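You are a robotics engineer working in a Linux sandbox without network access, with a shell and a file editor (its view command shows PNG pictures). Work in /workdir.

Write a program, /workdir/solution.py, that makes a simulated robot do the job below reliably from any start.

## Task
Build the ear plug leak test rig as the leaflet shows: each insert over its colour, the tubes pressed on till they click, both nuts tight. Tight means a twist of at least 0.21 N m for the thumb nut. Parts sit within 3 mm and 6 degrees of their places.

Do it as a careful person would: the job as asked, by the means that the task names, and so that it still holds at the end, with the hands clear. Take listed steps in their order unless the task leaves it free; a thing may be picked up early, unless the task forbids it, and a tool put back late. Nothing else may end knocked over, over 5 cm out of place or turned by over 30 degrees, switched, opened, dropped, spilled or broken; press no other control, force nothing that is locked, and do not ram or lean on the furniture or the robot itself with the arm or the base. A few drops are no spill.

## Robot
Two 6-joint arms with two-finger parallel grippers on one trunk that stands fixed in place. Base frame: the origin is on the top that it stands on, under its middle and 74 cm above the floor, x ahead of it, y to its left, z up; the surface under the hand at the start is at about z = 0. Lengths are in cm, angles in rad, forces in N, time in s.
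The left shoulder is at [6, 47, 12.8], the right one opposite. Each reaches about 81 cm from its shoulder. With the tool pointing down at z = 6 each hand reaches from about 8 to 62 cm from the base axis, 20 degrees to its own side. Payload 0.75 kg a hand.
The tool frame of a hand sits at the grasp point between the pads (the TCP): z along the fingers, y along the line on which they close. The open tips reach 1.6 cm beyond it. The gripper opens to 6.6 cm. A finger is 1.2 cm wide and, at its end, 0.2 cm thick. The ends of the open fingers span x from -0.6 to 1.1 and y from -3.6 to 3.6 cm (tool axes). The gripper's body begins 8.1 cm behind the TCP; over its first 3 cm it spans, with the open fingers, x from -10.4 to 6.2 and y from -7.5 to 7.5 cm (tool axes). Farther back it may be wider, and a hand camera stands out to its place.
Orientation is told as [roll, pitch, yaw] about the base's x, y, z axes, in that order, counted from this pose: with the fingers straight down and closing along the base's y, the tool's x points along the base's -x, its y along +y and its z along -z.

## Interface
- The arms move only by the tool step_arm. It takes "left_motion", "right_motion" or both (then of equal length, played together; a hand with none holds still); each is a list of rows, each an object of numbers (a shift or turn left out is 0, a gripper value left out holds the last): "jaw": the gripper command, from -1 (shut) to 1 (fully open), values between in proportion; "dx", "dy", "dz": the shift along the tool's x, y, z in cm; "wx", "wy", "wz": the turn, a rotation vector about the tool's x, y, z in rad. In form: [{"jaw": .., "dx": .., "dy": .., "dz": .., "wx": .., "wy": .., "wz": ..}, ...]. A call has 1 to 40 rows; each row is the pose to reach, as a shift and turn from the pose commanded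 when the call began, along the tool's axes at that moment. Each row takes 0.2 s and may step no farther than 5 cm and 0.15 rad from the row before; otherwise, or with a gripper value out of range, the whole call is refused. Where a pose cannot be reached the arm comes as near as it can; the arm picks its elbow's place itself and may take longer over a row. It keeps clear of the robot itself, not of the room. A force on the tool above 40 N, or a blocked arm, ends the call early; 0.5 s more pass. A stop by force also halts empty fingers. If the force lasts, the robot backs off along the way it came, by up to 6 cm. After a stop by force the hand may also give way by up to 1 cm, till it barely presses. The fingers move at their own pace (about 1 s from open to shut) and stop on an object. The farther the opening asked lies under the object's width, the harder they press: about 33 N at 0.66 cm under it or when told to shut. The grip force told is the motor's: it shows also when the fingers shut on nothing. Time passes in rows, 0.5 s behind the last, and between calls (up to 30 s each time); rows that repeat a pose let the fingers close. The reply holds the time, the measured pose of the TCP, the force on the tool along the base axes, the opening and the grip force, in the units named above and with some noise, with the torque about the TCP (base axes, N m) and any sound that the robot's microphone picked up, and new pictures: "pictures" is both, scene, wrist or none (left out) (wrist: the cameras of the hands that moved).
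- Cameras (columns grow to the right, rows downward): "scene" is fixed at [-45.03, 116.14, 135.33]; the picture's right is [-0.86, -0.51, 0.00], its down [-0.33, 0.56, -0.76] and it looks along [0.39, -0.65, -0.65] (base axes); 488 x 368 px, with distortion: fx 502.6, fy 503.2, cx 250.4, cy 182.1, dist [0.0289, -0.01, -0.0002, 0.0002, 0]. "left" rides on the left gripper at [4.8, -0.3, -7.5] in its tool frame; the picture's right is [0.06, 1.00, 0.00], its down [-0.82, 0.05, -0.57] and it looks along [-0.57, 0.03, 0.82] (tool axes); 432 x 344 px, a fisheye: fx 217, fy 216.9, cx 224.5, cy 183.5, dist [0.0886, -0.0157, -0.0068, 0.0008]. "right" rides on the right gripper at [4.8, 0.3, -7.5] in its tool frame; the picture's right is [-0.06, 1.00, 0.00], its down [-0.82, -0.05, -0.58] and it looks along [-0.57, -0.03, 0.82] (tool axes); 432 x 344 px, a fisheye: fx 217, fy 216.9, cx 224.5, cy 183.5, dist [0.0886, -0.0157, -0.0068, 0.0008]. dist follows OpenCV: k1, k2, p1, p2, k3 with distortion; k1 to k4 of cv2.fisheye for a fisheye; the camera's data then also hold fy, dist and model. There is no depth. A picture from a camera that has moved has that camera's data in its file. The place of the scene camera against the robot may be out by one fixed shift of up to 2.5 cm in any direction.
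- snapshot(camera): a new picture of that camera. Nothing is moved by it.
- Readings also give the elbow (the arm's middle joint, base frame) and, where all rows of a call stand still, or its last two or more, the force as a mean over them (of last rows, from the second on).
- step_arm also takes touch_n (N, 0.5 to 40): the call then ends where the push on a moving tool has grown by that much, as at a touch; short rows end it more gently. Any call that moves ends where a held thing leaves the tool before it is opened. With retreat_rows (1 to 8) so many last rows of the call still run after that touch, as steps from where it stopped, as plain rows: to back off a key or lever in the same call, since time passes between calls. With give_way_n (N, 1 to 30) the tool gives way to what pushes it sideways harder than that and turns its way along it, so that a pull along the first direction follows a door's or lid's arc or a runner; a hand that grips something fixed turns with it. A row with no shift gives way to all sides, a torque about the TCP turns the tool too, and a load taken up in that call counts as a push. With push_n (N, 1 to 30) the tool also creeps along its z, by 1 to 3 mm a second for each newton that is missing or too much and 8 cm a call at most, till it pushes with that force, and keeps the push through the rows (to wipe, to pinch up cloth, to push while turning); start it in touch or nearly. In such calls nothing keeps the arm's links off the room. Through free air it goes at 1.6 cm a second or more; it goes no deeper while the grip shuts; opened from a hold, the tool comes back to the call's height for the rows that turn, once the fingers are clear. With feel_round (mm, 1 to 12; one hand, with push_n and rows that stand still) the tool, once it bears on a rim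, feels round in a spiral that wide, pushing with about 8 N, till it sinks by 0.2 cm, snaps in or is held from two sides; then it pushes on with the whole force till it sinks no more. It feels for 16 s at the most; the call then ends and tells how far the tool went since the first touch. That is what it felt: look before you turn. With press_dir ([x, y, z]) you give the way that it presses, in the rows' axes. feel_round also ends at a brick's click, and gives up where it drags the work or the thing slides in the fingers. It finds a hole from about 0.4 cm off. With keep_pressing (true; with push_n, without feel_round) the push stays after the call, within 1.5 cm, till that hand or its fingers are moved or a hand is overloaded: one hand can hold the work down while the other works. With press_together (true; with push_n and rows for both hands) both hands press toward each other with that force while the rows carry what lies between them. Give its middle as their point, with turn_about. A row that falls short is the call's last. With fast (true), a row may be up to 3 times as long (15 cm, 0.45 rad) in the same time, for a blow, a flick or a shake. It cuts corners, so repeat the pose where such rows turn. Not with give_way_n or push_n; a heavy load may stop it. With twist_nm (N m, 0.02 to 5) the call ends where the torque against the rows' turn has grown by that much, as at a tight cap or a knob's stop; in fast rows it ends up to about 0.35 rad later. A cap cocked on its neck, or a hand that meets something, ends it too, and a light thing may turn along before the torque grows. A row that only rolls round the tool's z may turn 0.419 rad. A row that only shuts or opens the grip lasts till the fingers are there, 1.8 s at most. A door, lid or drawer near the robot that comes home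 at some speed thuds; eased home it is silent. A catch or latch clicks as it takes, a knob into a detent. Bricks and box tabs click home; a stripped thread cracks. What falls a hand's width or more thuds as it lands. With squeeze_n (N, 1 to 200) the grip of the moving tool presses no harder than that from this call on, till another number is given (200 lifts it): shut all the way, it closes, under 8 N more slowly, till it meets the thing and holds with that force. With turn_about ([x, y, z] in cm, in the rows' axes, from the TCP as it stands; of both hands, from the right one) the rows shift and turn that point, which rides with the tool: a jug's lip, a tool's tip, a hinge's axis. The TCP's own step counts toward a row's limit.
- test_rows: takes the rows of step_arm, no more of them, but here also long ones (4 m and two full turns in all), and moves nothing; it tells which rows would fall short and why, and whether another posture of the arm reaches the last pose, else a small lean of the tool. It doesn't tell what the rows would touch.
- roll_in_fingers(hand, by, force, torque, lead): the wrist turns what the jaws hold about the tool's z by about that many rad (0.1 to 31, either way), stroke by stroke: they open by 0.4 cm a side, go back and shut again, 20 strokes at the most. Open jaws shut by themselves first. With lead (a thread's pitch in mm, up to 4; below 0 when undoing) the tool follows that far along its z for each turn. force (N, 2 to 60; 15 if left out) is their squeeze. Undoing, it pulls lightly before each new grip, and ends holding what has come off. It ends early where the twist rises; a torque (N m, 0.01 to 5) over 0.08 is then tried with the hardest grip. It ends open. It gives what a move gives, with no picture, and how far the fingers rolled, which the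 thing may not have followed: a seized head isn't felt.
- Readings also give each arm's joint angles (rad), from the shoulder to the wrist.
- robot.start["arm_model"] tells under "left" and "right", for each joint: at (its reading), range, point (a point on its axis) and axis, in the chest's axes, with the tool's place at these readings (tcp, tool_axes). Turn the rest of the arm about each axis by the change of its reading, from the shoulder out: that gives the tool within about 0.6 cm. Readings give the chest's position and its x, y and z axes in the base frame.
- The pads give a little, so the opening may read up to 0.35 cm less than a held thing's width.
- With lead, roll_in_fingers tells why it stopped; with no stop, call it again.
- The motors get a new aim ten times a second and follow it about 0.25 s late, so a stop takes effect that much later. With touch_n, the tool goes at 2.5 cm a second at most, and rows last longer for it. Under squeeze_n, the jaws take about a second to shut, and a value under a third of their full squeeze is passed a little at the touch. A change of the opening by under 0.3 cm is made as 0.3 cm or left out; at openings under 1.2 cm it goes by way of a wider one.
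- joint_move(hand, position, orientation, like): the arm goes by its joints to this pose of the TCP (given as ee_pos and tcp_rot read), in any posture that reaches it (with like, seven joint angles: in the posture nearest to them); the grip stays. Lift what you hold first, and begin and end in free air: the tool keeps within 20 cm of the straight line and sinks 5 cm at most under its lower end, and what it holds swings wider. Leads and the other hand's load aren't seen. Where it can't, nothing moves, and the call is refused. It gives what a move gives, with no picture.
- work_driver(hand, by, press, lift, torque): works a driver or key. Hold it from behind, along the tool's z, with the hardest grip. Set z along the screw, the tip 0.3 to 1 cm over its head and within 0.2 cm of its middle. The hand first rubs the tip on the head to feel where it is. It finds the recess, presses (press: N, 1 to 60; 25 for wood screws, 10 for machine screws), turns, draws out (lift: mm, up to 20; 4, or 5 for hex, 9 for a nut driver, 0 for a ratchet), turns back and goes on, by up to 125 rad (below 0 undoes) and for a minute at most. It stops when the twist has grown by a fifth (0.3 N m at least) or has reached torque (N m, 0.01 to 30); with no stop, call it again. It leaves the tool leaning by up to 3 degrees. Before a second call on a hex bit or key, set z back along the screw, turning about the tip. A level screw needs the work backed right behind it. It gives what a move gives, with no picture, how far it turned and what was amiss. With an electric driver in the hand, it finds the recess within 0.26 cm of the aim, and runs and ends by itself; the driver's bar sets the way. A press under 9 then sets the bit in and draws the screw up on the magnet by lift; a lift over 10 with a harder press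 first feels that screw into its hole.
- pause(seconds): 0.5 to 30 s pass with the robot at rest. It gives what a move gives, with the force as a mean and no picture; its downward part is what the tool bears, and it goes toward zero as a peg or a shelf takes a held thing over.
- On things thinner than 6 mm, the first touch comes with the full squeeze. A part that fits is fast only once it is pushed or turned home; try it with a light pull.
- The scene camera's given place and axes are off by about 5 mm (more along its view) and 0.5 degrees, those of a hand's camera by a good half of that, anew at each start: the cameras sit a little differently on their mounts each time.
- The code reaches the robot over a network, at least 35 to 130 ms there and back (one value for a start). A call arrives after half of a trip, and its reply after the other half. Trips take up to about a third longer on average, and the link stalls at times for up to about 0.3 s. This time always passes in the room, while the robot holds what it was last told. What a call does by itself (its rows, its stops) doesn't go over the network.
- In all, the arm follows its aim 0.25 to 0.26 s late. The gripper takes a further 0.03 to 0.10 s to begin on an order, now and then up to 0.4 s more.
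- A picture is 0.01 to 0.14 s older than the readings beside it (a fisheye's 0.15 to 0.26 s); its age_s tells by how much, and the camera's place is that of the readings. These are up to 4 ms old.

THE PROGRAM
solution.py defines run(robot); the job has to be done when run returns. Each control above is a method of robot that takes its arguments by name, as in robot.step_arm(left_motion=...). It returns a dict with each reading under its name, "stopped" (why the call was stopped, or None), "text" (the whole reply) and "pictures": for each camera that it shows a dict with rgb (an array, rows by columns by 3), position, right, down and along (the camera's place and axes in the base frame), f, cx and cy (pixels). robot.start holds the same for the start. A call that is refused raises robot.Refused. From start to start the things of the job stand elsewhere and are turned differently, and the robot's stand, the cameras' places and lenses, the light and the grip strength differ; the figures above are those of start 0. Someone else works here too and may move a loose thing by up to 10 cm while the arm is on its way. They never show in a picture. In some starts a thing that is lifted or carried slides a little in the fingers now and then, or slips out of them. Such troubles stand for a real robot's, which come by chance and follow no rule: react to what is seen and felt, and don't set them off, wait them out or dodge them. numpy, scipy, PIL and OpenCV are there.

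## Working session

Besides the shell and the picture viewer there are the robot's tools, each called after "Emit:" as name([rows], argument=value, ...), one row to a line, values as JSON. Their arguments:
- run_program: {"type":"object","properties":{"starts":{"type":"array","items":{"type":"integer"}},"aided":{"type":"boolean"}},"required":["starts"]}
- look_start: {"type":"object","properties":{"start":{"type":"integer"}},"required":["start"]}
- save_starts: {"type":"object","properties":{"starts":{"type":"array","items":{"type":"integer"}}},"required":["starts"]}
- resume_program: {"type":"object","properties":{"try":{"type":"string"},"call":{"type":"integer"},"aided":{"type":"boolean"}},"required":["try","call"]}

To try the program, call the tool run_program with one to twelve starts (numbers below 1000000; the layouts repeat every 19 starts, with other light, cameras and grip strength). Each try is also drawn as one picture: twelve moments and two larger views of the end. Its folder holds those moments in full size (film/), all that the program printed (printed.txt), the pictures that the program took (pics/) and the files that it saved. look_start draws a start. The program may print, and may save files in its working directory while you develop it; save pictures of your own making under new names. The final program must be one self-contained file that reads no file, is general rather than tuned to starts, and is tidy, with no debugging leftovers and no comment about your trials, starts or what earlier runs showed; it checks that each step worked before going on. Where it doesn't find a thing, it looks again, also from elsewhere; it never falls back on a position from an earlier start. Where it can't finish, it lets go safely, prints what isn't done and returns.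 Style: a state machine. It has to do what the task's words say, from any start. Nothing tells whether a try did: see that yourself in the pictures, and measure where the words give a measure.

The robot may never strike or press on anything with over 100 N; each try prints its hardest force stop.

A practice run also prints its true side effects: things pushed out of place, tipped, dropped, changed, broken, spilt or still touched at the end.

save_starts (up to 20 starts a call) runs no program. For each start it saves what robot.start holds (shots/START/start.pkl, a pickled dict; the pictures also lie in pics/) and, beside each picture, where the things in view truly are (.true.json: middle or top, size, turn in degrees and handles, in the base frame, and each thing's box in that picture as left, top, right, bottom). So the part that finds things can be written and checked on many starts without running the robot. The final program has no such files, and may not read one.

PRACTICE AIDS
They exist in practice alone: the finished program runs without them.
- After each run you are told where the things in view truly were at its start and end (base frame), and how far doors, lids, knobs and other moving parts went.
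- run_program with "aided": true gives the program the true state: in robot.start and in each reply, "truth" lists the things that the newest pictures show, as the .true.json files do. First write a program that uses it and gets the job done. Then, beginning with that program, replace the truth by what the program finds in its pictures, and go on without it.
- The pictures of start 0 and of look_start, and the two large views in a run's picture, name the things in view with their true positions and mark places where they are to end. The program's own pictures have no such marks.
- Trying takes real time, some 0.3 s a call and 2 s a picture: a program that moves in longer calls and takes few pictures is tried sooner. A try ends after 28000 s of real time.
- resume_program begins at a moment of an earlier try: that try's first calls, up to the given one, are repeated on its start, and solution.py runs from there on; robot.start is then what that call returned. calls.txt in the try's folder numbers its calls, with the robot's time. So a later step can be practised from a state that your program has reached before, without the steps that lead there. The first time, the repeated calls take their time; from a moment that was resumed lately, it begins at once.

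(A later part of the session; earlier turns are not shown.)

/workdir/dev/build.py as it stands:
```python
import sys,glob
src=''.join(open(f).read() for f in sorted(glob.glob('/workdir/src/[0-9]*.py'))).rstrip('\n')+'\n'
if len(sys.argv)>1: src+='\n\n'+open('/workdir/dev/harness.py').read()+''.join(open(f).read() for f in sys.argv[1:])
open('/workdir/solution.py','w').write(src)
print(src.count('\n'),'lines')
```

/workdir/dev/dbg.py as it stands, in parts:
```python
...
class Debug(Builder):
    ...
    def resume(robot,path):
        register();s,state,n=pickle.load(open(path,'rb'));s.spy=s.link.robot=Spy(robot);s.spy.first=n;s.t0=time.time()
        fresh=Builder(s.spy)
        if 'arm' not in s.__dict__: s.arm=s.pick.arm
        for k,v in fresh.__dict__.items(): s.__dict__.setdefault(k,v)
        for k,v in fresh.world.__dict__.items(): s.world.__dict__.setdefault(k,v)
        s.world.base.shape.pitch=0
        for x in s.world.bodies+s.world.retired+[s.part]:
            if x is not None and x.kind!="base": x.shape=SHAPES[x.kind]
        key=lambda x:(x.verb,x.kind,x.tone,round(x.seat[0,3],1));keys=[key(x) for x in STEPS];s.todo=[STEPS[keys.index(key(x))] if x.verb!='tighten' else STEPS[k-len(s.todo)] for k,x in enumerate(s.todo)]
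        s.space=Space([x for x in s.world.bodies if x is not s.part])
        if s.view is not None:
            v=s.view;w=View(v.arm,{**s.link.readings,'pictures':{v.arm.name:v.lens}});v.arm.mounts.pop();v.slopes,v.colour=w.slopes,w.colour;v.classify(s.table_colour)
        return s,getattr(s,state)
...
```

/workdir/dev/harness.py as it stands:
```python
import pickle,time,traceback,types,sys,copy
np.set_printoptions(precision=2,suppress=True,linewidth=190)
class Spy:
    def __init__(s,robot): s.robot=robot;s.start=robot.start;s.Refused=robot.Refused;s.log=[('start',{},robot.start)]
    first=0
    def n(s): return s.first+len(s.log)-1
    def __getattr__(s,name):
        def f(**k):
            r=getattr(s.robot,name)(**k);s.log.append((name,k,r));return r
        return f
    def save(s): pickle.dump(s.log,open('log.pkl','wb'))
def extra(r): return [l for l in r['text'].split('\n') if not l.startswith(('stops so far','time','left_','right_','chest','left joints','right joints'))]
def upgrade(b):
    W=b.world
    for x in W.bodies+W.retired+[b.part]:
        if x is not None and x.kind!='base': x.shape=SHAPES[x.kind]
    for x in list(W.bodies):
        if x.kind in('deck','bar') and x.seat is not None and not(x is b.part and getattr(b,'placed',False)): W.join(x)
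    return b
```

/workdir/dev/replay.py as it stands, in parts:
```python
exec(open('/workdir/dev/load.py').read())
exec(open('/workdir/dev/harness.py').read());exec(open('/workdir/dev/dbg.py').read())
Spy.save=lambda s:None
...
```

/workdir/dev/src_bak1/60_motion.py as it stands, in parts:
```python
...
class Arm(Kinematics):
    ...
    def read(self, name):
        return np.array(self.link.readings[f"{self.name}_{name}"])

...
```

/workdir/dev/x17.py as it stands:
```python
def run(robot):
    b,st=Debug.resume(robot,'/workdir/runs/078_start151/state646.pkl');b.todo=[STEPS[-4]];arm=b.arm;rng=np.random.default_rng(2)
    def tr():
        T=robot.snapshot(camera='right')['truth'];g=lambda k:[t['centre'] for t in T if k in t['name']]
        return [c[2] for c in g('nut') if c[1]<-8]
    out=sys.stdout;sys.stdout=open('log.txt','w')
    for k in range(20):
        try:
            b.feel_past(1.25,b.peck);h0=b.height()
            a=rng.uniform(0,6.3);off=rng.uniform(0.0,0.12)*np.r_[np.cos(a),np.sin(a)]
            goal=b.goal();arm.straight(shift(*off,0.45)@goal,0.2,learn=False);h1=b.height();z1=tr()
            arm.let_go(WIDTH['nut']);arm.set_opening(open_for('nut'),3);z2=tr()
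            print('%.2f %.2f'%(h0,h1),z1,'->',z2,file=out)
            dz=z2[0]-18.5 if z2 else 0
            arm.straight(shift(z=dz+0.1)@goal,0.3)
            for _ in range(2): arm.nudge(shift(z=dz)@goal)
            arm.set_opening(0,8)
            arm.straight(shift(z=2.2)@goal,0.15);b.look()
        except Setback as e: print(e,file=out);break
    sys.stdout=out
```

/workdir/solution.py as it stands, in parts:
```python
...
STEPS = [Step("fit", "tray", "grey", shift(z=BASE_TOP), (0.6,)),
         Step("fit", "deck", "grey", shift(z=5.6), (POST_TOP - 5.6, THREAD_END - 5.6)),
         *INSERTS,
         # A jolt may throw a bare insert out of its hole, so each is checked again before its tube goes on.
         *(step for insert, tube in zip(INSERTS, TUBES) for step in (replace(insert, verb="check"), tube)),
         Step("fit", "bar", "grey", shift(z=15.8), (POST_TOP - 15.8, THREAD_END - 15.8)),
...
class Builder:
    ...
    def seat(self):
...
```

Emit:
resume_program(try="078_start151", call=646, aided=true)

```text
start 151: the program ran to its end; ended at 1846 s after 92 calls; force stops 0; side effects: leak bar is still touched; picture: runs/081_start151/film.png
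truly, at the start (base frame, cm): leak rig base middle [33.0, -9.0, 9.5], turned -90.0 degrees; drip tray middle [3.2, -28.1, 1.3], turned 49.0 degrees; deck plate middle [31.4, 14.6, 0.5], turned 23.0 degrees; canal insert middle [23.1, -10.4, 2.2], turned 69.0 degrees; canal insert middle [13.0, -3.2, 2.2], turned -12.0 degrees; canal insert middle [46.0, -1.4, 2.2], turned -176.0 degrees; clamp bar middle [36.9, -31.8, 0.6], turned -3.0 degrees; water tube middle [23.7, -45.0, 1.5], turned 167.0 degrees; water tube middle [44.5, -39.2, 1.5], turned -85.0 degrees; water tube middle [43.8, -18.8, 1.5], turned -71.0 degrees; thumb nut middle [24.4, 27.6, 0.8], turned 160.0 degrees; thumb nut middle [12.4, 3.6, 0.8], turned 143.0 degrees; leak rig leaflet middle [60.4, -9.0, 13.3], turned -90.0 degrees
truly, at the end (base frame, cm): leak rig base middle [32.9, -4.6, 9.5], turned -84.0 degrees; drip tray middle [32.9, -4.6, 2.9], turned 95.0 degrees; deck plate middle [32.8, -4.5, 6.1], turned 96.0 degrees; canal insert middle [32.3, 0.6, 7.8], turned 7.0 degrees; canal insert middle [32.8, -4.5, 7.8], turned 36.0 degrees; canal insert middle [33.4, -9.7, 7.8], turned 145.0 degrees; clamp bar middle [32.9, -4.5, 16.4], turned 96.0 degrees; water tube middle [32.3, 0.6, 11.8], turned -147.0 degrees; water tube middle [32.8, -4.5, 11.8], turned 63.0 degrees; water tube middle [33.4, -9.7, 11.8], turned -52.0 degrees; thumb nut middle [31.9, 5.2, 18.5], turned 148.0 degrees; thumb nut middle [33.9, -14.3, 18.5], turned 79.0 degrees; teal swim shirt middle [33.3, 57.0, 3.0], its own corners (two of the hem, then the upper outer ends) [[25.6, 59.1, 0.2], [32.2, 54.1, 0.5], [32.1, 48.4, 0.1], [27.8, 65.9, 0.1]], the middle of its top edge [43.2, 54.5, 0.9], 18% lying open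; leak rig leaflet middle [60.4, -9.0, 13.3], turned -90.0 degrees
0.67 0.66 [18.5] -> [18.5]
0.71 0.72 [18.5] -> [18.5]
0.95 0.72 [18.5] -> [18.5]
0.86 0.79 [18.6] -> [18.5]
the arm has stopped (stopped in row 5 (right hand): the held thing left the tool; the commanded pose is now the measured one)
```

```bash
cd /workdir && sed -i "s/b.world.base.shape.pitch=0;/b.todo=[STEPS[-4]];/" dev/x17.py && sed -i "s/for x in s.world.bodies+s.world.retired+\[s.part\]:/s.world.base.shape.pitch=0\n        for x in s.world.bodies+s.world.retired+[s.part]:/" dev/dbg.py && python - <<'E'
p='/workdir/dev/dbg.py';t=open(p).read()
a=t.index("        s.todo=STEPS[len(STEPS)-len(s.todo):]");z=t.index("\n",a)
t=t[:a]+"        key=lambda x:(x.verb,x.kind,x.tone,round(x.seat[0,3],1));keys=[key(x) for x in STEPS];s.todo=[STEPS[keys.index(key(x))] if x.verb!='tighten' else STEPS[k-len(s.todo)] for k,x in enumerate(s.todo)]"+t[z:]
open(p,'w').write(t)
E
python dev/build.py dev/dbg.py dev/x17.py && python -c "
exec(open('solution.py').read());print(STEPS[-4])"
```

```text
2319 lines
fit the nut at x = 9.8
```

Emit:
resume_program(try="078_start151", call=646, aided=true)

```text
start 151: the program ran to its end; ended at 2355 s after 441 calls; force stops 0; side effects: leak nut1 is still touched; picture: runs/082_start151/film.png
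truly, at the start (base frame, cm): leak rig base middle [33.0, -9.0, 9.5], turned -90.0 degrees; drip tray middle [3.2, -28.1, 1.3], turned 49.0 degrees; deck plate middle [31.4, 14.6, 0.5], turned 23.0 degrees; canal insert middle [23.1, -10.4, 2.2], turned 69.0 degrees; canal insert middle [13.0, -3.2, 2.2], turned -12.0 degrees; canal insert middle [46.0, -1.4, 2.2], turned -176.0 degrees; clamp bar middle [36.9, -31.8, 0.6], turned -3.0 degrees; water tube middle [23.7, -45.0, 1.5], turned 167.0 degrees; water tube middle [44.5, -39.2, 1.5], turned -85.0 degrees; water tube middle [43.8, -18.8, 1.5], turned -71.0 degrees; thumb nut middle [24.4, 27.6, 0.8], turned 160.0 degrees; thumb nut middle [12.4, 3.6, 0.8], turned 143.0 degrees; leak rig leaflet middle [60.4, -9.0, 13.3], turned -90.0 degrees
truly, at the end (base frame, cm): leak rig base middle [31.9, -5.6, 9.5], turned -91.0 degrees; drip tray middle [32.0, -5.6, 2.9], turned 88.0 degrees; deck plate middle [31.9, -5.6, 6.1], turned 89.0 degrees; canal insert middle [32.0, -0.4, 7.8], turned 0.0 degrees; canal insert middle [31.9, -5.6, 7.8], turned 29.0 degrees; canal insert middle [31.8, -10.7, 7.8], turned 139.0 degrees; clamp bar middle [31.9, -5.6, 16.4], turned 89.0 degrees; water tube middle [32.0, -0.4, 11.8], turned -154.0 degrees; water tube middle [31.9, -5.6, 11.8], turned 56.0 degrees; water tube middle [31.8, -10.7, 11.8], turned -59.0 degrees; thumb nut middle [32.1, 4.2, 18.5], turned 140.0 degrees; thumb nut middle [31.6, -15.5, 20.7], turned 116.0 degrees; teal swim shirt middle [33.3, 57.0, 3.0], its own corners (two of the hem, then the upper outer ends) [[25.6, 59.1, 0.2], [32.2, 54.1, 0.5], [32.1, 48.4, 0.1], [27.8, 65.9, 0.1]], the middle of its top edge [43.2, 54.5, 0.9], 18% lying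 open; leak rig leaflet middle [60.4, -9.0, 13.3], turned -90.0 degrees
0.82 0.69 [19.3] -> [18.5]
0.88 0.49 [19.0] -> [18.5]
0.91 0.49 [18.9] -> [18.5]
0.77 0.43 [18.8] -> [18.5]
0.80 0.45 [18.8] -> [18.5]
0.78 0.22 [18.7] -> [18.5]
0.69 0.43 [18.9] -> [18.5]
0.82 0.58 [18.9] -> [18.5]
0.57 0.48 [19.0] -> [18.5]
0.87 0.63 [19.1] -> [18.5]
0.94 0.43 [18.8] -> [18.5]
0.96 0.44 [18.8] -> [18.5]
0.70 0.46 [18.9] -> [18.5]
0.77 0.55 [19.0] -> [18.5]
0.96 0.39 [18.9] -> [18.5]
0.93 0.50 [18.9] -> [18.5]
0.86 0.63 [19.1] -> [18.5]
0.85 0.51 [19.0] -> [18.5]
0.86 0.69 [19.2] -> [18.5]
0.71 0.47 [19.0] -> [18.5]
```

```bash
cd /workdir && wc -l src/*.py && cat src/70_planning.py
```

```text
    97 src/10_geometry.py
   176 src/20_shapes.py
    88 src/30_kinematics.py
   247 src/40_vision.py
   340 src/50_world.py
   212 src/60_motion.py
   289 src/70_planning.py
   734 src/80_builder.py
  2183 total
# ---------------------------------------------------------------------------------- planning

FREE_AIR = 1.5  # the clearance that fast moves keep
LIFT = 5.5      # how high a part is lifted off the table
UNSEEN = 3.5    # the height of what may lie on the table unnoticed
SHOVE = 6.0     # how far a part is pushed that no grip reaches
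POKER = 0.4     # the opening of the fingers for that


def grip_at(x, z, tilt, back=0.0):
    """The tool in a part's frame, closing along its y, with a point back from the fingertips at (x, z)."""
    return shift(x=x, z=z) @ turn(y=tilt) @ DOWN @ shift(*(0, 0, back) - FINGERTIP)


def make_grips():
    """The ways to hold each part, with a cost for each."""
    grips = {}
    for kind, tips in (("tray", 1.0), ("deck", 0.15), ("bar", 0.15)):
        grips[kind] = [(abs(tilt) + 0.25 * abs(x), grip_at(x, tips + 0.55 * abs(np.sin(tilt)), tilt))
                       for tilt in np.radians([-40, -30, -20, -14, -7, 0, 10, 20, 30]) for x in (-1.5, -0.75, 0, 0.75, 1.5)]
    grips["insert"] = [(1.5 * abs(tilt), grip_at(0, 1.9 + 0.3 * abs(tilt), tilt, 0.55))
                       for tilt in np.radians([-40, -25, -12, 0, 12, 25, 40])]
    grips["insert"] += [(2.0, grip_at(0, 1.6, tilt, 0.7)) for tilt in np.radians([-100, -80, -60, 60, 80, 100])]
    grips["tube"] = [(cost, grip_at(0, height, np.radians(tilt), 1.25)) for cost, tilt, height in
                     ((0.5, -58, 5), (0.4, -45, 5.5), (0.3, -33, 6), (2.5, 33, 6), (1.3, 45, 5.5), (0.9, 58, 5))]
    grips["tube"] += [(1 + 0.1 * abs(height - 4), grip_at(0, height, tilt, 1.15))
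                      for tilt in np.radians([-90, -79, -68, 68, 79, 90]) for height in (1.8, 4.0, 6.2)]
    grips["nut"] = [(0.0, shift(z=0.4 + FINGERTIP[2]) @ DOWN)]
    grips["nut"] += [(1 + abs(tilt), grip_at(0, min(0.75 + 0.4 * abs(tilt), 1.05), tilt, 0.55))
                     for tilt in np.radians([-80, -45, -34, -17, 17, 34, 45, 80])]
    grips["nut"] += [(cost + 1, shift(z=1.5) @ turn(y=np.pi) @ grip) for cost, grip in grips["nut"]]  # hub up
    return grips


def from_above(tool):
    return tool[2, 2] < -0.45


def open_for(kind):
    return min(WIDTH[kind] + 1.6, FULL_OPENING)


GRIPS = make_grips()
ON_NUT = GRIPS["nut"][:1]
ON_RIM = [(6 * abs(tilt), grip_at(-0.45 * np.sign(tilt), 8.0 + 0.55 * abs(np.sin(tilt)), tilt))
          for tilt in np.radians([0, -8, 8, -16, 16, -24, 24])]
ROUND = [turn(z=angle) for angle in np.arange(24) * np.pi / 12]
SYMMETRIES = {"tray": ROUND[::12], "deck": ROUND[::12], "bar": ROUND[::12], "insert": ROUND, "nut": ROUND,
              "tube": ROUND + [shift(z=8.0) @ turn(y=np.pi) @ spin for spin in ROUND]}


@dataclass
class Station:
    """A place where the tool takes or leaves a part, and the upright way to it from free air."""
    arm: Arm
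    grip: np.ndarray      # the tool in the part's frame
    symmetry: np.ndarray  # the turn of the part's frame that the grip is counted in
    height: float
    top: np.ndarray       # the joints at the top of the way
    cost: float

    def tool(self, pose):
        return pose @ self.symmetry @ self.grip


class Space:
    """The distance to the nearest obstacle on a grid, and ways for the arms through it."""

    LOW, HIGH, STEP, CAP = np.array([-24.0, -62.0, -1.0]), np.array([68.0, 62.0, 62.0]), 0.5, 7.0

    def __init__(self, bodies):
        self.posts = [apply(body.pose, POST_CORES) for body in bodies if body.kind == "base"]  # too thin for the grid
        self.field = np.full(np.rint((self.HIGH - self.LOW) / self.STEP).astype(int), self.CAP, np.float32)
        for body in FIXTURES + bodies:
            extent = apply(body.pose, body.shape.skin)
            first = np.maximum((extent.min(0) - self.CAP - 2 - self.LOW) / self.STEP, 0).astype(int)
            last = np.minimum((extent.max(0) + self.CAP + 2 - self.LOW) / self.STEP, self.field.shape).astype(int)
            window = tuple(slice(a, max(a, b)) for a, b in zip(first, last))
            cells = np.moveaxis(np.mgrid[window], 0, -1)
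            gaps = body.shape.distance(apply(inv(body.pose), self.LOW + self.STEP * cells.reshape(-1, 3)))
            self.field[window] = np.minimum(self.field[window], gaps.reshape(cells.shape[:3]))

    def gap(self, points):
        index = np.moveaxis((points - self.LOW) / self.STEP, -1, 0)
        return np.minimum(map_coordinates(self.field, index, order=1, mode="nearest"),
                          np.minimum(self.HIGH[0] - points[..., 0], self.HIGH[1] - abs(points[..., 1])))

    def clearance(self, arm, joints, opening, load=None, over_table=True):
        """The least gap round the hand, the forearm, the elbow and a load (points in the tool's frame)."""
        links = arm.true_links(joints)
        hand, tips = apply(links[-1], HAND_SKIN), apply(links[-1], fingers(opening).reshape(-1, 3))
        forearm = np.linspace(links[2, :3, 3], links[3, :3, 3], 8)
        low = np.vstack([hand, tips] + ([] if load is None else [apply(links[-1], load)]))
        table = low[:, 2].min() - UNSEEN if over_table else hand[:, 2].min()
        wall = self.HIGH[1] - abs(apply(links[1], UPPER_ARM * (0, 0, 1))[1]) - 8.0
        posts = [norm(np.maximum(abs(apply(inv(links[-1]), cores)[:, None] - HAND_MIDDLES) - HAND_HALVES, 0)).min() - 0.45
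                 for cores in self.posts]
        return min(self.gap(low).min(), np.minimum(self.gap(forearm), forearm[:, 2]).min() - 3.2, table, wall, *posts)

    def way_out(self, points):
        """A small level shift that frees a part from what it lies against."""
        shifts = np.vstack([np.zeros(3), ring(0.7, 12), ring(1.4, 12)])
        gaps = self.gap(points + shifts[:, None]).min(1)
        return shifts[np.argmax(np.minimum(gaps, 1.2) - 0.2 * norm(shifts))]

    def way_up(self, arm, tool, opening, load=None, rise=LIFT, least=0.3):
        """The upright way from the tool's pose into free air, rise high at least: (height, joints, cost), or None."""
        tightest, strain = self.CAP, 0
        for height in np.r_[0, np.arange(1.0, rise, 1.5), np.arange(rise, 24, 1.5)]:
            joints = arm.joints_for(shift(z=height) @ tool)
            if joints is None:
                return None
            tightest = min(tightest, self.clearance(arm, joints, opening, over_table=False))
            if tightest < least:
                return None
            strain = max(strain, 0.75 - joints[2], 0.5 - joints[4], (abs(joints[[3, 5]]) - (1.3, 2.5)).max())
            if height >= rise and self.clearance(arm, joints, opening, load) >= FREE_AIR:
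                cost = 1.0 / min(tightest, 2.5) + 2 * strain + 0.02 * height + 0.1 * abs(joints[5]) + 0.1 * abs(joints[3])
                return height, joints, cost
        return None

    def station(self, arm, kind, pose, grip, symmetry, rise, least=0.3, carried=True):
        """The station for this grip on a part at the pose, or None."""
        tool, opening = pose @ symmetry @ grip, open_for(kind)
        level = abs(tool[2, 1]) < (0.5 if SHAPES[kind].boxes else 0.135)
        if not (level and from_above(tool)) or apply(tool, fingers(opening))[..., 2].min() < -0.2:
            return None
        load = apply(inv(symmetry @ grip), SHAPES[kind].skin) if carried else None
        way = self.way_up(arm, tool, opening, load, rise, least)
        return way and Station(arm, grip, symmetry, *way)

    def best_station(self, arm, kind, pose, grip, rise, **options):
        stations = (self.station(arm, kind, pose, grip, symmetry, rise, **options) for symmetry in SYMMETRIES[kind])
        return min(filter(None, stations), key=lambda station: station.cost, default=None)

    def stations(self, arms, kind, pose, rise, grips, **options):
        """The best station for each arm and grip that has one."""
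        found = {}
        for arm, (cost, grip) in itertools.product(arms, grips):
            station = self.best_station(arm, kind, pose, grip, rise, **options)
            if station:
                station.cost += cost / 2
                found[arm, id(grip)] = station
        return found

    def reaches(self, arms, part):
        """Whether some grip takes the part with room to spare."""
        return any(self.station(arm, part.kind, part.pose, grip, symmetry, LIFT, least=0.6)
                   for _, grip in GRIPS[part.kind] for arm in arms for symmetry in SYMMETRIES[part.kind])

    @staticmethod
    def direct(picks, drops):
        """The cheapest pair of stations with the same arm and grip: (cost, pick, drop)."""
        pairs = [(pick.cost + drops[key].cost, pick, drops[key]) for key, pick in picks.items() if key in drops]
        return min(pairs, key=lambda pair: pair[0], default=(np.inf, None, None))

    def free_spots(self, kind, rests, arms):
        """Poses on the table that are handy for these arms, the roomiest first."""
        spots = []
        for x, y, rest in itertools.product(range(8, 46, 2), range(-30, 31, 2), rests):
            pose = shift(x, y) @ rest
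            room = self.gap(apply(pose, SHAPES[kind].skin[::3])).min()
            strain = sum(max(norm(arm.shoulder[:2] - (x, y)) - 42, 0) for arm in arms)
            if room > 1.2:
                spots.append((12 / min(room, 6) + 0.2 * strain + 0.02 * abs(x - 20), pose))
        return [pose for _, pose in sorted(spots, key=lambda spot: spot[0])[:150]]

    def leg(self, kind, stations, pose):
        """The cheapest of the stations together with one of the same grip at the pose: (cost, that station, this one)."""
        return min(((station.cost + other.cost, station, other) for station in stations[:4]
                    if (other := self.best_station(station.arm, kind, pose, station.grip, LIFT))),
                   key=lambda option: option[0], default=None)

    def relay(self, kind, picks, drops):
        """A spot on the table for the part, as nearly upright as it can be turned, and if possible one from which
        it can go on to the rig: (pick, drop at the spot, its pose there)."""
        def usable(stations, arm):
            return sorted((station for station in stations.values() if station.arm is arm and
                           any(from_above(rests[0] @ symmetry @ station.grip) for symmetry in SYMMETRIES[kind])),
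                          key=lambda station: station.cost)

        for rests in resting_poses(kind):
            options = []
            for giver, taker in itertools.product(*[dict.fromkeys(arm for arm, _ in ends) for ends in (picks, drops or picks)]):
                givers, takers, served = usable(picks, giver), usable(drops, taker), 0
                for pose in self.free_spots(kind, rests, [giver, taker]) if givers else []:
                    if served < 6 and (first := self.leg(kind, givers, pose)):
                        second = self.leg(kind, takers, pose)
                        options.append((first[0] + (second[0] if second else 100), first[1], first[2], pose))
                        served += second is not None or not takers
            if options:
                return min(options, key=lambda option: option[0])[1:]
        raise Setback("there is no spot to set the part down")

    def shove(self, arms, part, with_part):
        """How to push a part into the open, or over if it stands on edge: (arm, joints above, start, shift), or None."""
        skin, ways = apply(part.pose, part.shape.skin), []
        middle = np.r_[part.centre[:2], 0.6 * skin[:, 2].max()]
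        for way in ring(1.0, 16):
            room = self.gap(skin + np.outer(np.arange(SHOVE), way)[:, None]).min(1)
            behind = ((middle - skin[abs(np.cross(skin - middle, way)[:, 2]) < 1.2]) @ way).max()
            if room.min() > min(room[0], 0.5) - 0.15:
                strain = min(norm(arm.shoulder - middle - SHOVE * way) for arm in arms)
                ways.append((0.3 * behind + 0.1 * strain - min(room[-1], 4), way, middle - behind * way))
        for _, way, touch in sorted(ways, key=lambda option: option[0]):
            options = []
            for arm, yaw, pitch, gap in itertools.product(arms, np.arange(12) * np.pi / 6, (-0.5, 0, 0.5), (1.3, 2.8)):
                start = pointing_down(touch - gap * way, yaw, pitch) @ shift(*-FINGERTIP)
                if (down := with_part.way_up(arm, start, POKER)) and all(
                        self.way_up(arm, shift(*way * far) @ start, POKER) for far in (2, 4, SHOVE + gap - 1)):
                    options.append((down[2], arm, down[1], start, way * (SHOVE + gap - 1)))
            if options:
                return min(options, key=lambda option: option[0])[1:]
        return None

    def headroom(self, arm, opening, load):
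        """How far the hand has to rise to be in free air, or else to have the most room."""
        tool, best, most = arm.tool(arm.joints), 0, -np.inf
        for height in range(24):
            joints = arm.joints_for(shift(z=height) @ tool, margin=0)
            if joints is None or most >= FREE_AIR:
                break
            if (room := self.clearance(arm, joints, opening, load)) > most:
                best, most = height, room
        return best

    def lookouts(self, arm, target, load, lowest):
        """Joints from which the camera has the target in sight, from different sides, the easiest first."""
        found, bearing = [], (0, -0.2, 1) if load is None else (0.7, -0.45, 1)  # clear of the fingers and the load
        for yaw in np.arange(12) * np.pi / 6:
            for rise, pitch in ((0, -0.25), (6, -0.25), (0, 0.15), (6, 0.15), (12, -0.1), (9, 0.4)):
                tool = pointing_down((0, 0, 0), yaw, pitch)
                camera = tool @ arm.mount()
                ray = camera[:3, :3] @ bearing
                eye = target - ray * (lowest + rise - target[2]) / -ray[2]
                joints = arm.joints_for(shift(*eye - camera[:3, 3]) @ tool, margin=0.15)
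                if (joints is not None and self.gap(np.linspace(target, eye, 16)[4:]).min() > 0.5
                        and self.clearance(arm, joints, FULL_OPENING, load) > FREE_AIR + 1):
                    found.append((0.1 * rise + abs(joints - arm.joints) @ (1, 1, 1, 0.5, 0.5, 0.3), joints))
                    break
        return sorted(found, key=lambda lookout: lookout[0])

    def passable(self, arm, start, goal, opening, load, margin):
        reach = abs(goal - start) @ (60, 60, 50, 25, 27, 13) + 1e-6
        share = 0.0
        while share < 1:
            spare = self.clearance(arm, start + share * (goal - start), opening, load) - margin
            if spare < 0:
                return False
            share += (1.5 * spare + 1.0) / reach
        return True

    def route(self, arm, start, goal, opening, load=None):
        """Joint waypoints from start to goal, by a road map whose legs are checked as they are needed."""
        rooms = [self.clearance(arm, joints, opening, load) for joints in (start, goal)]
        ends = [min(FREE_AIR - 0.2, 0.8 * room - 0.1, room - 0.1) for room in rooms]
        nodes, rng, checked = [start, goal], np.random.default_rng(0), {}
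        for size in (2, 30, 90):
            for _ in range(40 * size):
                if len(nodes) >= size:
                    break
                share = rng.choice([0, 1, rng.random()])
                near = arm.tool(start + share * (goal - start) + rng.normal(size=6) * 0.004 * size * rng.random())
                offset = rng.normal(size=3) * (0.2 * size * rng.random(), 0.2 * size * rng.random(), 0)
                joints = arm.joints_for(shift(*offset + (0, 0, rng.uniform(0, max(28 - near[2, 3], 3)))) @ near)
                if joints is not None and self.clearance(arm, joints, opening, load) > FREE_AIR + 0.5:
                    nodes.append(joints)
            scaled = np.array(nodes) * (45, 45, 35, 15, 15, 6)
            lengths = norm(scaled[:, None] - scaled) + 3.0
            while True:
                for leg, free in checked.items():
                    lengths[leg] = lengths[leg[::-1]] = lengths[leg] if free else np.inf
                before = dijkstra(lengths, indices=1, return_predecessors=True)[1]
                if before[0] < 0:
                    break
                way = [0]
                while way[-1] != 1:
                    way.append(before[way[-1]])
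                for a, b in zip(way, way[1:]):
                    if (a, b) not in checked:
                        margin = min([FREE_AIR] + [ends[k] for k in (a, b) if k < 2])
                        checked[a, b] = self.passable(arm, nodes[a], nodes[b], opening, load, margin)
                    if not checked[a, b]:
                        break
                else:
                    return [nodes[k] for k in way[1:]]
        raise Setback("there is no free way for the arm")
```

```bash
cd /workdir && cat src/50_world.py
```

```text
# ------------------------------------------------------------------------------------- world

@dataclass(eq=False)
class Body:
    kind: str
    tone: str
    pose: np.ndarray
    seat: np.ndarray = None  # its pose on the base, once it is part of the rig
    fallen: bool = False     # it may lie on something else
    sightings: list = field(default_factory=list)  # (arm, joints, mount, fit) since it last moved

    def __post_init__(self):
        self.shape = SHAPES[self.kind]

    @property
    def centre(self):
        return apply(self.pose, self.shape.skin.mean(0))

    def freedom(self):
        """How far it may be from its reckoned pose: turns about the x, y and z of the table, and shifts along them."""
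        lean = 1.0 if self.fallen and self.kind not in TIPPED else 1e-5
        return lean, lean, 1.0, 30, 30, 30 if self.fallen else 1e-5

    def settle(self):
        """Takes a fallen thing to rest on the bare table, unless it shows to lie higher."""
        pose, rest, skin = self.pose, RESTING[self.kind][0], self.shape.skin
        if self.kind not in TIPPED:
            x, y = (self.pose @ inv(rest))[:2, 0]
            pose = shift(*self.centre[:2]) @ turn(z=np.arctan2(y, x)) @ rest
        pose = shift(z=-apply(pose, skin)[:, 2].min()) @ pose
        if (apply(self.pose, skin) - apply(pose, skin))[:, 2].max() < 0.6:
            self.pose, self.fallen = pose, False

    def evidence(self):
        return sum(fit.count * (fit.matched - 0.25) for *_, fit in self.sightings)

    def is_near(self, pose):
        """Whether the pose lies within 3 mm and 6 degrees of this one."""
        swing = untwist(inv(self.pose) @ pose)[:3 if self.shape.boxes else 2]
        return norm(apply(pose, self.shape.skin.mean(0)) - self.centre) < 0.3 and norm(swing) < 0.1


# How each thing lies on the table: its pose from the middle of its footprint, and that footprint.
LYING_TUBE = shift(x=-4.0, z=1.55) @ turn(y=np.pi / 2)
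LEANING_LEAFLET = shift(y=-4.0, z=0.53) @ turn(x=np.pi / 3)
RESTING = {"leaflet": (LEANING_LEAFLET, 42.0, 8.0), "deck": (np.eye(4), 22.4, 5.0), "bar": (np.eye(4), 22.4, 4.0),
           "tray": (np.eye(4), 15.6, 4.4), "tube": (LYING_TUBE, 8.0, 3.2), "insert": (np.eye(4), 3.4, 3.4),
           "nut": (np.eye(4), 2.6, 2.6)}
# The same for things that have fallen so that they stand on edge or on end.
UPENDED = {"deck": (shift(y=0.5, z=2.5) @ turn(x=np.pi / 2), 22.4, 2.4), "tube": (np.eye(4), 3.4, 3.4),
           "bar": (shift(y=0.6, z=2.0) @ turn(x=np.pi / 2), 22.4, 2.2)}
TIPPED = {"insert": (53, 90, 122.5), "nut": (90, 180)}  # the other tilts at which a part comes to rest, in degrees
INVENTORY = [(kind, "grey") for kind in ("leaflet", "deck", "bar", "tray", "tube", "tube", "tube")]
INVENTORY += [("insert", colour) for colour in LABELS] + [("nut", "brass")] * 2
# What belongs to the robot and stands on the table: the trunk and the feet of the arms.
FIXTURES = [Body("trunk", "grey", np.eye(4))] + [Body("foot", "grey", shift(6.0, y)) for y in (-47.0, 47.0)]
CELL = 0.4
GRID = np.stack(np.meshgrid(np.arange(-16, 68, CELL), np.arange(-64, 64, CELL), [1.0]), -1)[:, :, 0]


def resting_poses(kind):
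    """For each way in which a thing can lie, the usual one first: the poses about the origin that differ."""
    rest, length, width = RESTING[kind]
    ways = [[turn(z=yaw) @ rest for yaw in np.arange(1 if length == width else 8) * np.pi / 8]]
    for tilt in TIPPED.get(kind, ()):
        skin = apply(turn(y=np.radians(tilt)), SHAPES[kind].skin)
        rest = shift(-skin[:, 0].mean(), 0, -skin[:, 2].min()) @ turn(y=np.radians(tilt))
        ways.append([turn(z=yaw) @ rest for yaw in np.arange(1 if tilt == 180 else 8) * np.pi / 4])
    return ways


class TopView:
    """Several views merged into a plan of the table, to find things by their footprints."""

    def __init__(self, views, tall):
        cells = GRID.reshape(-1, 3)
        self.votes = {name: np.zeros(len(cells)) for name in [*TONES, "dark", "all"]}
        for view in views:
            camera = view.camera()
            local = apply(inv(camera), cells)
            pixels = view.project(local)
            seen = (local[:, 2] > 0) & view.pick(view.clear, pixels) & (norm(local) < 2.2 * camera[2, 3])
            for body in tall:
                eye = apply(inv(body.pose), camera[:3, 3])
                seen[seen] = ~body.shape.hides(eye, apply(inv(body.pose), cells[seen]), grow=0.5)
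            weight = seen * (camera[2, 3] / norm(local)) ** 4
            tones = view.pick(view.tones, pixels)
            for name, index in TONE_INDEX.items():
                self.votes[name] += weight * (tones == index)
            self.votes["dark"] += weight * (tones == TONE_INDEX["grey"]) * (view.pick(view.colour, pixels)[:, 2] < -0.3)
            self.votes["all"] += weight
        self.known = self.votes["all"] > 0

    def erase(self, body):
        self.known &= body.shape.distance(apply(inv(body.pose), GRID.reshape(-1, 3))) > 0.8

    def candidates(self, kind, tone, count, rest, length, width):
        """The likeliest poses of a thing that rests in the given way, best first."""
        votes = {"bar": self.votes["dark"], "deck": self.votes["grey"] - self.votes["dark"]}.get(kind, self.votes[tone])
        share = (self.known * votes / (self.votes["all"] + 1e-9)).reshape(GRID.shape[:2]).astype(np.float32)
        known = self.known.reshape(share.shape).astype(np.float32)
        reach = int((np.hypot(length, width) / 2 + 2.5) / CELL)
        x, y = np.meshgrid(*[CELL * np.arange(-reach, reach + 1)] * 2)
        yaws = [0.0] if length == width else np.arange(-np.pi, 0, 2.0 / max(length, 15))
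        best, best_yaw = np.zeros(share.shape), np.zeros(share.shape)
        for yaw in yaws:
            along, across = x * np.cos(yaw) + y * np.sin(yaw), y * np.cos(yaw) - x * np.sin(yaw)
            outside = np.maximum(abs(along) - length / 2, abs(across) - width / 2)
            border = (outside > 0.3) & (outside < 1.8) & ((across < 0) | (kind != "leaflet"))
            inner, outer = ((zone / zone.sum()).astype(np.float32) for zone in (outside < 0, border))
            blur = [cv2.filter2D(layer, -1, zone, borderType=cv2.BORDER_CONSTANT)
                    for layer, zone in ((share, inner), (known, inner), (share, outer), (known, outer))]
            score = blur[0] / np.maximum(blur[1], 0.75) - blur[2] / np.maximum(blur[3], 0.5)
            best_yaw[score > best] = yaw
            best = np.maximum(best, score)
        for _ in range(count):
            cell = np.unravel_index(best.argmax(), best.shape)
            if best[cell] < (0.12 if tone == "brass" else 0.4):  # brass glares white from straight above
                return
            yield shift(*GRID[cell][:2]) @ turn(z=best_yaw[cell]) @ rest
            best[norm(GRID - GRID[cell]) < 0.3 * length + 2] = 0


class World:
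    """Where the things are, and the calibration of both arms, from all the pictures so far."""

    def __init__(self, arms):
        self.arms = arms
        self.base = None
        self.bodies = []   # the base and every part that is not in a hand
        self.retired = []  # things as they lay before they moved: these still calibrate
        self.unfound = list(INVENTORY)
        self.last_seen = {}

    def loose(self, kind, tone):
        return [body for body in self.bodies if (body.kind, body.tone) == (kind, tone) and body.seat is None]

    def seated(self, kind, seat):
        """The part of this kind that stands at the seat, or None."""
        return next((body for body in self.bodies
                     if body.kind == kind and body.seat is not None and norm((body.seat - seat)[:2, 3]) < 1), None)

    def fitter(self, view, body, doubt=0.4, tilt=0.015, camera=None):
        """The fitter for a standing thing near its known pose."""
        to_camera = inv(view.camera() if camera is None else camera)
        blockers = [(other.shape, to_camera @ other.pose) for other in self.bodies if other is not body] + view.loads
        yaw = min(1.5 * doubt / np.ptp(body.shape.skin, axis=0).max(), 0.3)
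        axes = to_camera @ shift(*body.centre[:2], body.pose[2, 3])
        sigma = (tilt, tilt, yaw, doubt, doubt, min(doubt, 0.3 + 10 * tilt))
        return Fitter(view, body.shape, body.tone, to_camera @ body.pose, axes, sigma, blockers)

    def note(self, view, body, fit):
        body.sightings.append((view.arm, view.joints, view.mount, fit))

    def forget(self, body):
        """The thing has moved or may have: its earlier sightings no longer place it."""
        if body.sightings:
            self.retired.append(copy.copy(body))
        body.sightings = []

    def solve(self, rounds=2):
        """Gauss-Newton over the calibration and the poses of all things seen on the table."""
        things = [body for body in self.bodies + self.retired if body.sightings]
        slot = {arm: 18 * k + np.arange(18) for k, arm in enumerate(self.arms)}
        size = 18 * len(self.arms)
        for _ in range(rounds):
            hessian = np.diag(np.hstack([CALIBRATION_SIGMA] * len(self.arms) + [body.freedom() for body in things]) ** -2)
            gradient = hessian @ np.r_[np.concatenate([arm.errors for arm in self.arms]), np.zeros(6 * len(things))]
            for k, body in enumerate(things):
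                to_body, sliding = adjoint(inv(body.pose)), adjoint(shift(*body.centre))
                for arm, joints, mount, fit in body.sightings:
                    camera, by_errors = arm.camera(joints, mount)
                    miss = untwist(inv(fit.pose) @ inv(camera) @ body.pose) - fit.target
                    jacobian = to_body @ np.hstack([-by_errors, sliding])
                    weighted = jacobian.T @ fit.information / (1 + miss @ fit.information @ miss / 16)
                    index = np.r_[slot[arm], size + 6 * k + np.arange(6)]
                    hessian[np.ix_(index, index)] += weighted @ jacobian
                    gradient[index] += weighted @ miss
            step = -np.linalg.solve(hessian, gradient)
            for arm in self.arms:
                arm.errors = arm.errors + step[slot[arm]]
            for body, move in zip(things, step[size:].reshape(-1, 6)):
                body.pose = shift(*body.centre) @ twist(move) @ shift(*-body.centre) @ body.pose
        self.move_rig(self.base.pose)

    def move_rig(self, pose):
        self.base.pose = pose
        for body in self.bodies:
            if body.seat is not None:
                body.pose = self.base.pose @ body.seat

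    @staticmethod
    def bases_from_labels(view):
        """The poses of the base that pairs of blue and green patches suggest."""
        camera = view.camera()
        cells = GRID.reshape(-1, 3) + (0, 0, BASE_TOP - 1.0)
        local = apply(inv(camera), cells)
        pixels = view.project(local)
        tones = np.where(view.pick(view.clear, pixels) & (norm(local) < 55), view.pick(view.tones, pixels), 0)
        spots = []
        for colour in ("blue", "green"):
            patches = (tones == TONE_INDEX[colour]).reshape(GRID.shape[:2]).astype(np.uint8)
            _, _, stats, middles = cv2.connectedComponentsWithStats(cv2.dilate(patches, np.ones((3, 3))))
            spots.append(GRID[0, 0, :2] + CELL * middles[1:][stats[1:, cv2.CC_STAT_AREA] > 25])
        return [shift(*(blue + green) / 2) @ turn(z=np.arctan2(*(green - blue)[::-1])) @ shift(y=-LABEL_Y)
                for blue, green in itertools.product(*spots) if abs(norm(green - blue) - 10.4) < 1.5]

    def find_base(self, views):
        """Locks on to the base by its labels, which gives the first calibration."""
        for view in views:
            for pose in self.bases_from_labels(view):
                fit = self.fitter(view, Body("base", "grey", pose), 0.5, 0.04).run(thorough=True)
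                if fit.good() and fit.count > 120 and fit.matched > 0.7:
                    if self.base is None:
                        self.base = Body("base", "grey", pose)
                        self.bodies.insert(0, self.base)
                    self.note(view, self.base, fit)
                    self.solve(4)
                    break

    def join(self, plate):
        """A plate on the posts has no play, so its edges count as the base's from now on."""
        self.bodies.remove(plate)
        self.base.shape = self.base.shape.topped_with(plate.shape, plate.seat[2, 3])

    def refind_base(self, view):
        """Moves the rig to another place, if the view shows it there clearly better."""
        known, unmoved = self.base.pose, self.fitter(view, self.base).run()
        for pose in [known] + self.bases_from_labels(view):
            self.move_rig(pose)
            fit = self.fitter(view, self.base, 1.0).run(thorough=True)
            if fit.sure() and fit.beats(unmoved):
                self.forget(self.base)
                self.note(view, self.base, fit)
                self.solve(4)
                return
        self.move_rig(known)

    def sight(self, views, body, doubt, tilt=0.015):
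        """Notes the thing in each view that shows it well; tells in how many it should have shown."""
        chances = 0
        for view in sorted(views, key=lambda view: norm(view.camera()[:3, 3] - body.centre)):
            camera = view.camera()
            local = apply(inv(camera), body.centre)
            if norm(local) < 2.2 * camera[2, 3] and (body.kind in ("base", "leaflet") or
                                                     view.pick(view.clear, view.project(local))):
                fit = self.fitter(view, body, doubt, tilt).run()
                chances += fit.count >= 20
                if fit.good():
                    self.note(view, body, fit)
        return chances

    def recognise(self, views, guess, glimpse=False):
        """Adds a thing near the guess if the views bear it out, and gives it. A fallen one may lie any way up.
        A glimpse will do for a thing that is to be inspected afterwards."""
        trials, doubt, tilt = [guess], 2.0 if guess.kind == "leaflet" else 0.7, 0.015
        if guess.fallen and guess.kind in TIPPED:
            trials = [Body(guess.kind, guess.tone, shift(*guess.centre[:2]) @ pose, fallen=True)
                      for way in resting_poses(guess.kind) for pose in way]
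        elif guess.fallen:
            doubt, tilt = 1.2, 0.08
        chances = {body: self.sight(views, body, doubt, tilt) for body in trials}
        body = max(trials, key=Body.evidence)
        fits = [fit for *_, fit in body.sightings]
        certain = any(fit.whole and (len(fits) > 1 or fit.sure() or body.fallen) for fit in fits)
        if len(fits) < max(0.4 * chances[body], 1) or not (certain or glimpse):
            return None
        self.unfound.remove((body.kind, body.tone))
        self.bodies.append(body)
        self.solve(3)
        if body.fallen:
            body.settle()
            self.solve()
        return body

    def detect(self, views, wanted, fallen=False):
        """Adds those of the wanted things that the views show, and gives them."""
        plan = TopView(views, [body for body in self.bodies if body.kind in ("base", "leaflet") or body.seat is not None])
        for body in FIXTURES + self.bodies:
            plan.erase(body)
        found = []
        for (kind, tone), count in Counter(wanted).items():
            ways = [RESTING[kind]] + ([UPENDED[kind]] if fallen and kind in UPENDED else [])
            for pose in itertools.chain(*(plan.candidates(kind, tone, count + 3, *way) for way in ways)):
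                if count and (body := self.recognise(views, Body(kind, tone, pose, fallen=fallen), glimpse=fallen)):
                    plan.erase(body)
                    found.append(body)
                    count -= 1
        return found

    def resight(self, views):
        """Fits everything afresh in the views, now that the calibration is better."""
        for body in self.bodies:
            earlier, body.sightings = body.sightings, []
            self.sight(views, body, 0.3)
            body.sightings = body.sightings or earlier
        self.solve(3)

    def update(self, view):
        """Checks the standing things against a new view. Gives those that it showed; drops those that are gone."""
        camera, shown = view.camera(), []
        for body in [body for body in self.bodies if body.seat is None and norm(body.centre - camera[:3, 3]) < 42]:
            fitter = self.fitter(view, body)
            fit = fitter.run()
            if fit.plausible():
                miss = untwist(inv(fit.pose) @ fitter.guess) - fit.target
                moved = miss @ fit.information @ miss > 60
                if moved and not (fit.good() if body.kind in WIDTH else fit.sure()):
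                    continue
                if moved:
                    self.forget(body)
                if fit.good():
                    self.note(view, body, fit)
                if fit.good() or body is not self.base:
                    shown.append(body)
            elif (body.kind in WIDTH and fitter.share(fitter.guess, "table") > 0.6
                  and norm(body.centre - camera[:3, 3]) < 2 * camera[2, 3]):
                self.lose(body)
        self.solve()
        return shown

    def base_as_seen(self, view):
        """The base's pose as the newest view has it: the calibration leaves a millimetre or so in each posture."""
        fit, to_camera = self.base.sightings[-1][-1], inv(view.camera())
        miss = untwist(inv(fit.pose) @ to_camera @ self.base.pose) - fit.target
        scatter = adjoint(inv(fit.pose)) * ([0.004] * 3 + [0.15] * 3)
        gain = scatter @ scatter.T @ fit.information
        return self.base.pose @ twist(-np.linalg.solve(np.eye(6) + gain, gain @ miss))

    def remove(self, body):
        self.forget(body)
        self.bodies.remove(body)

    def lose(self, body):
        if body in self.bodies:
            self.remove(body)
        self.unfound.append((body.kind, body.tone))
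        self.last_seen[body.kind, body.tone] = body.centre
```

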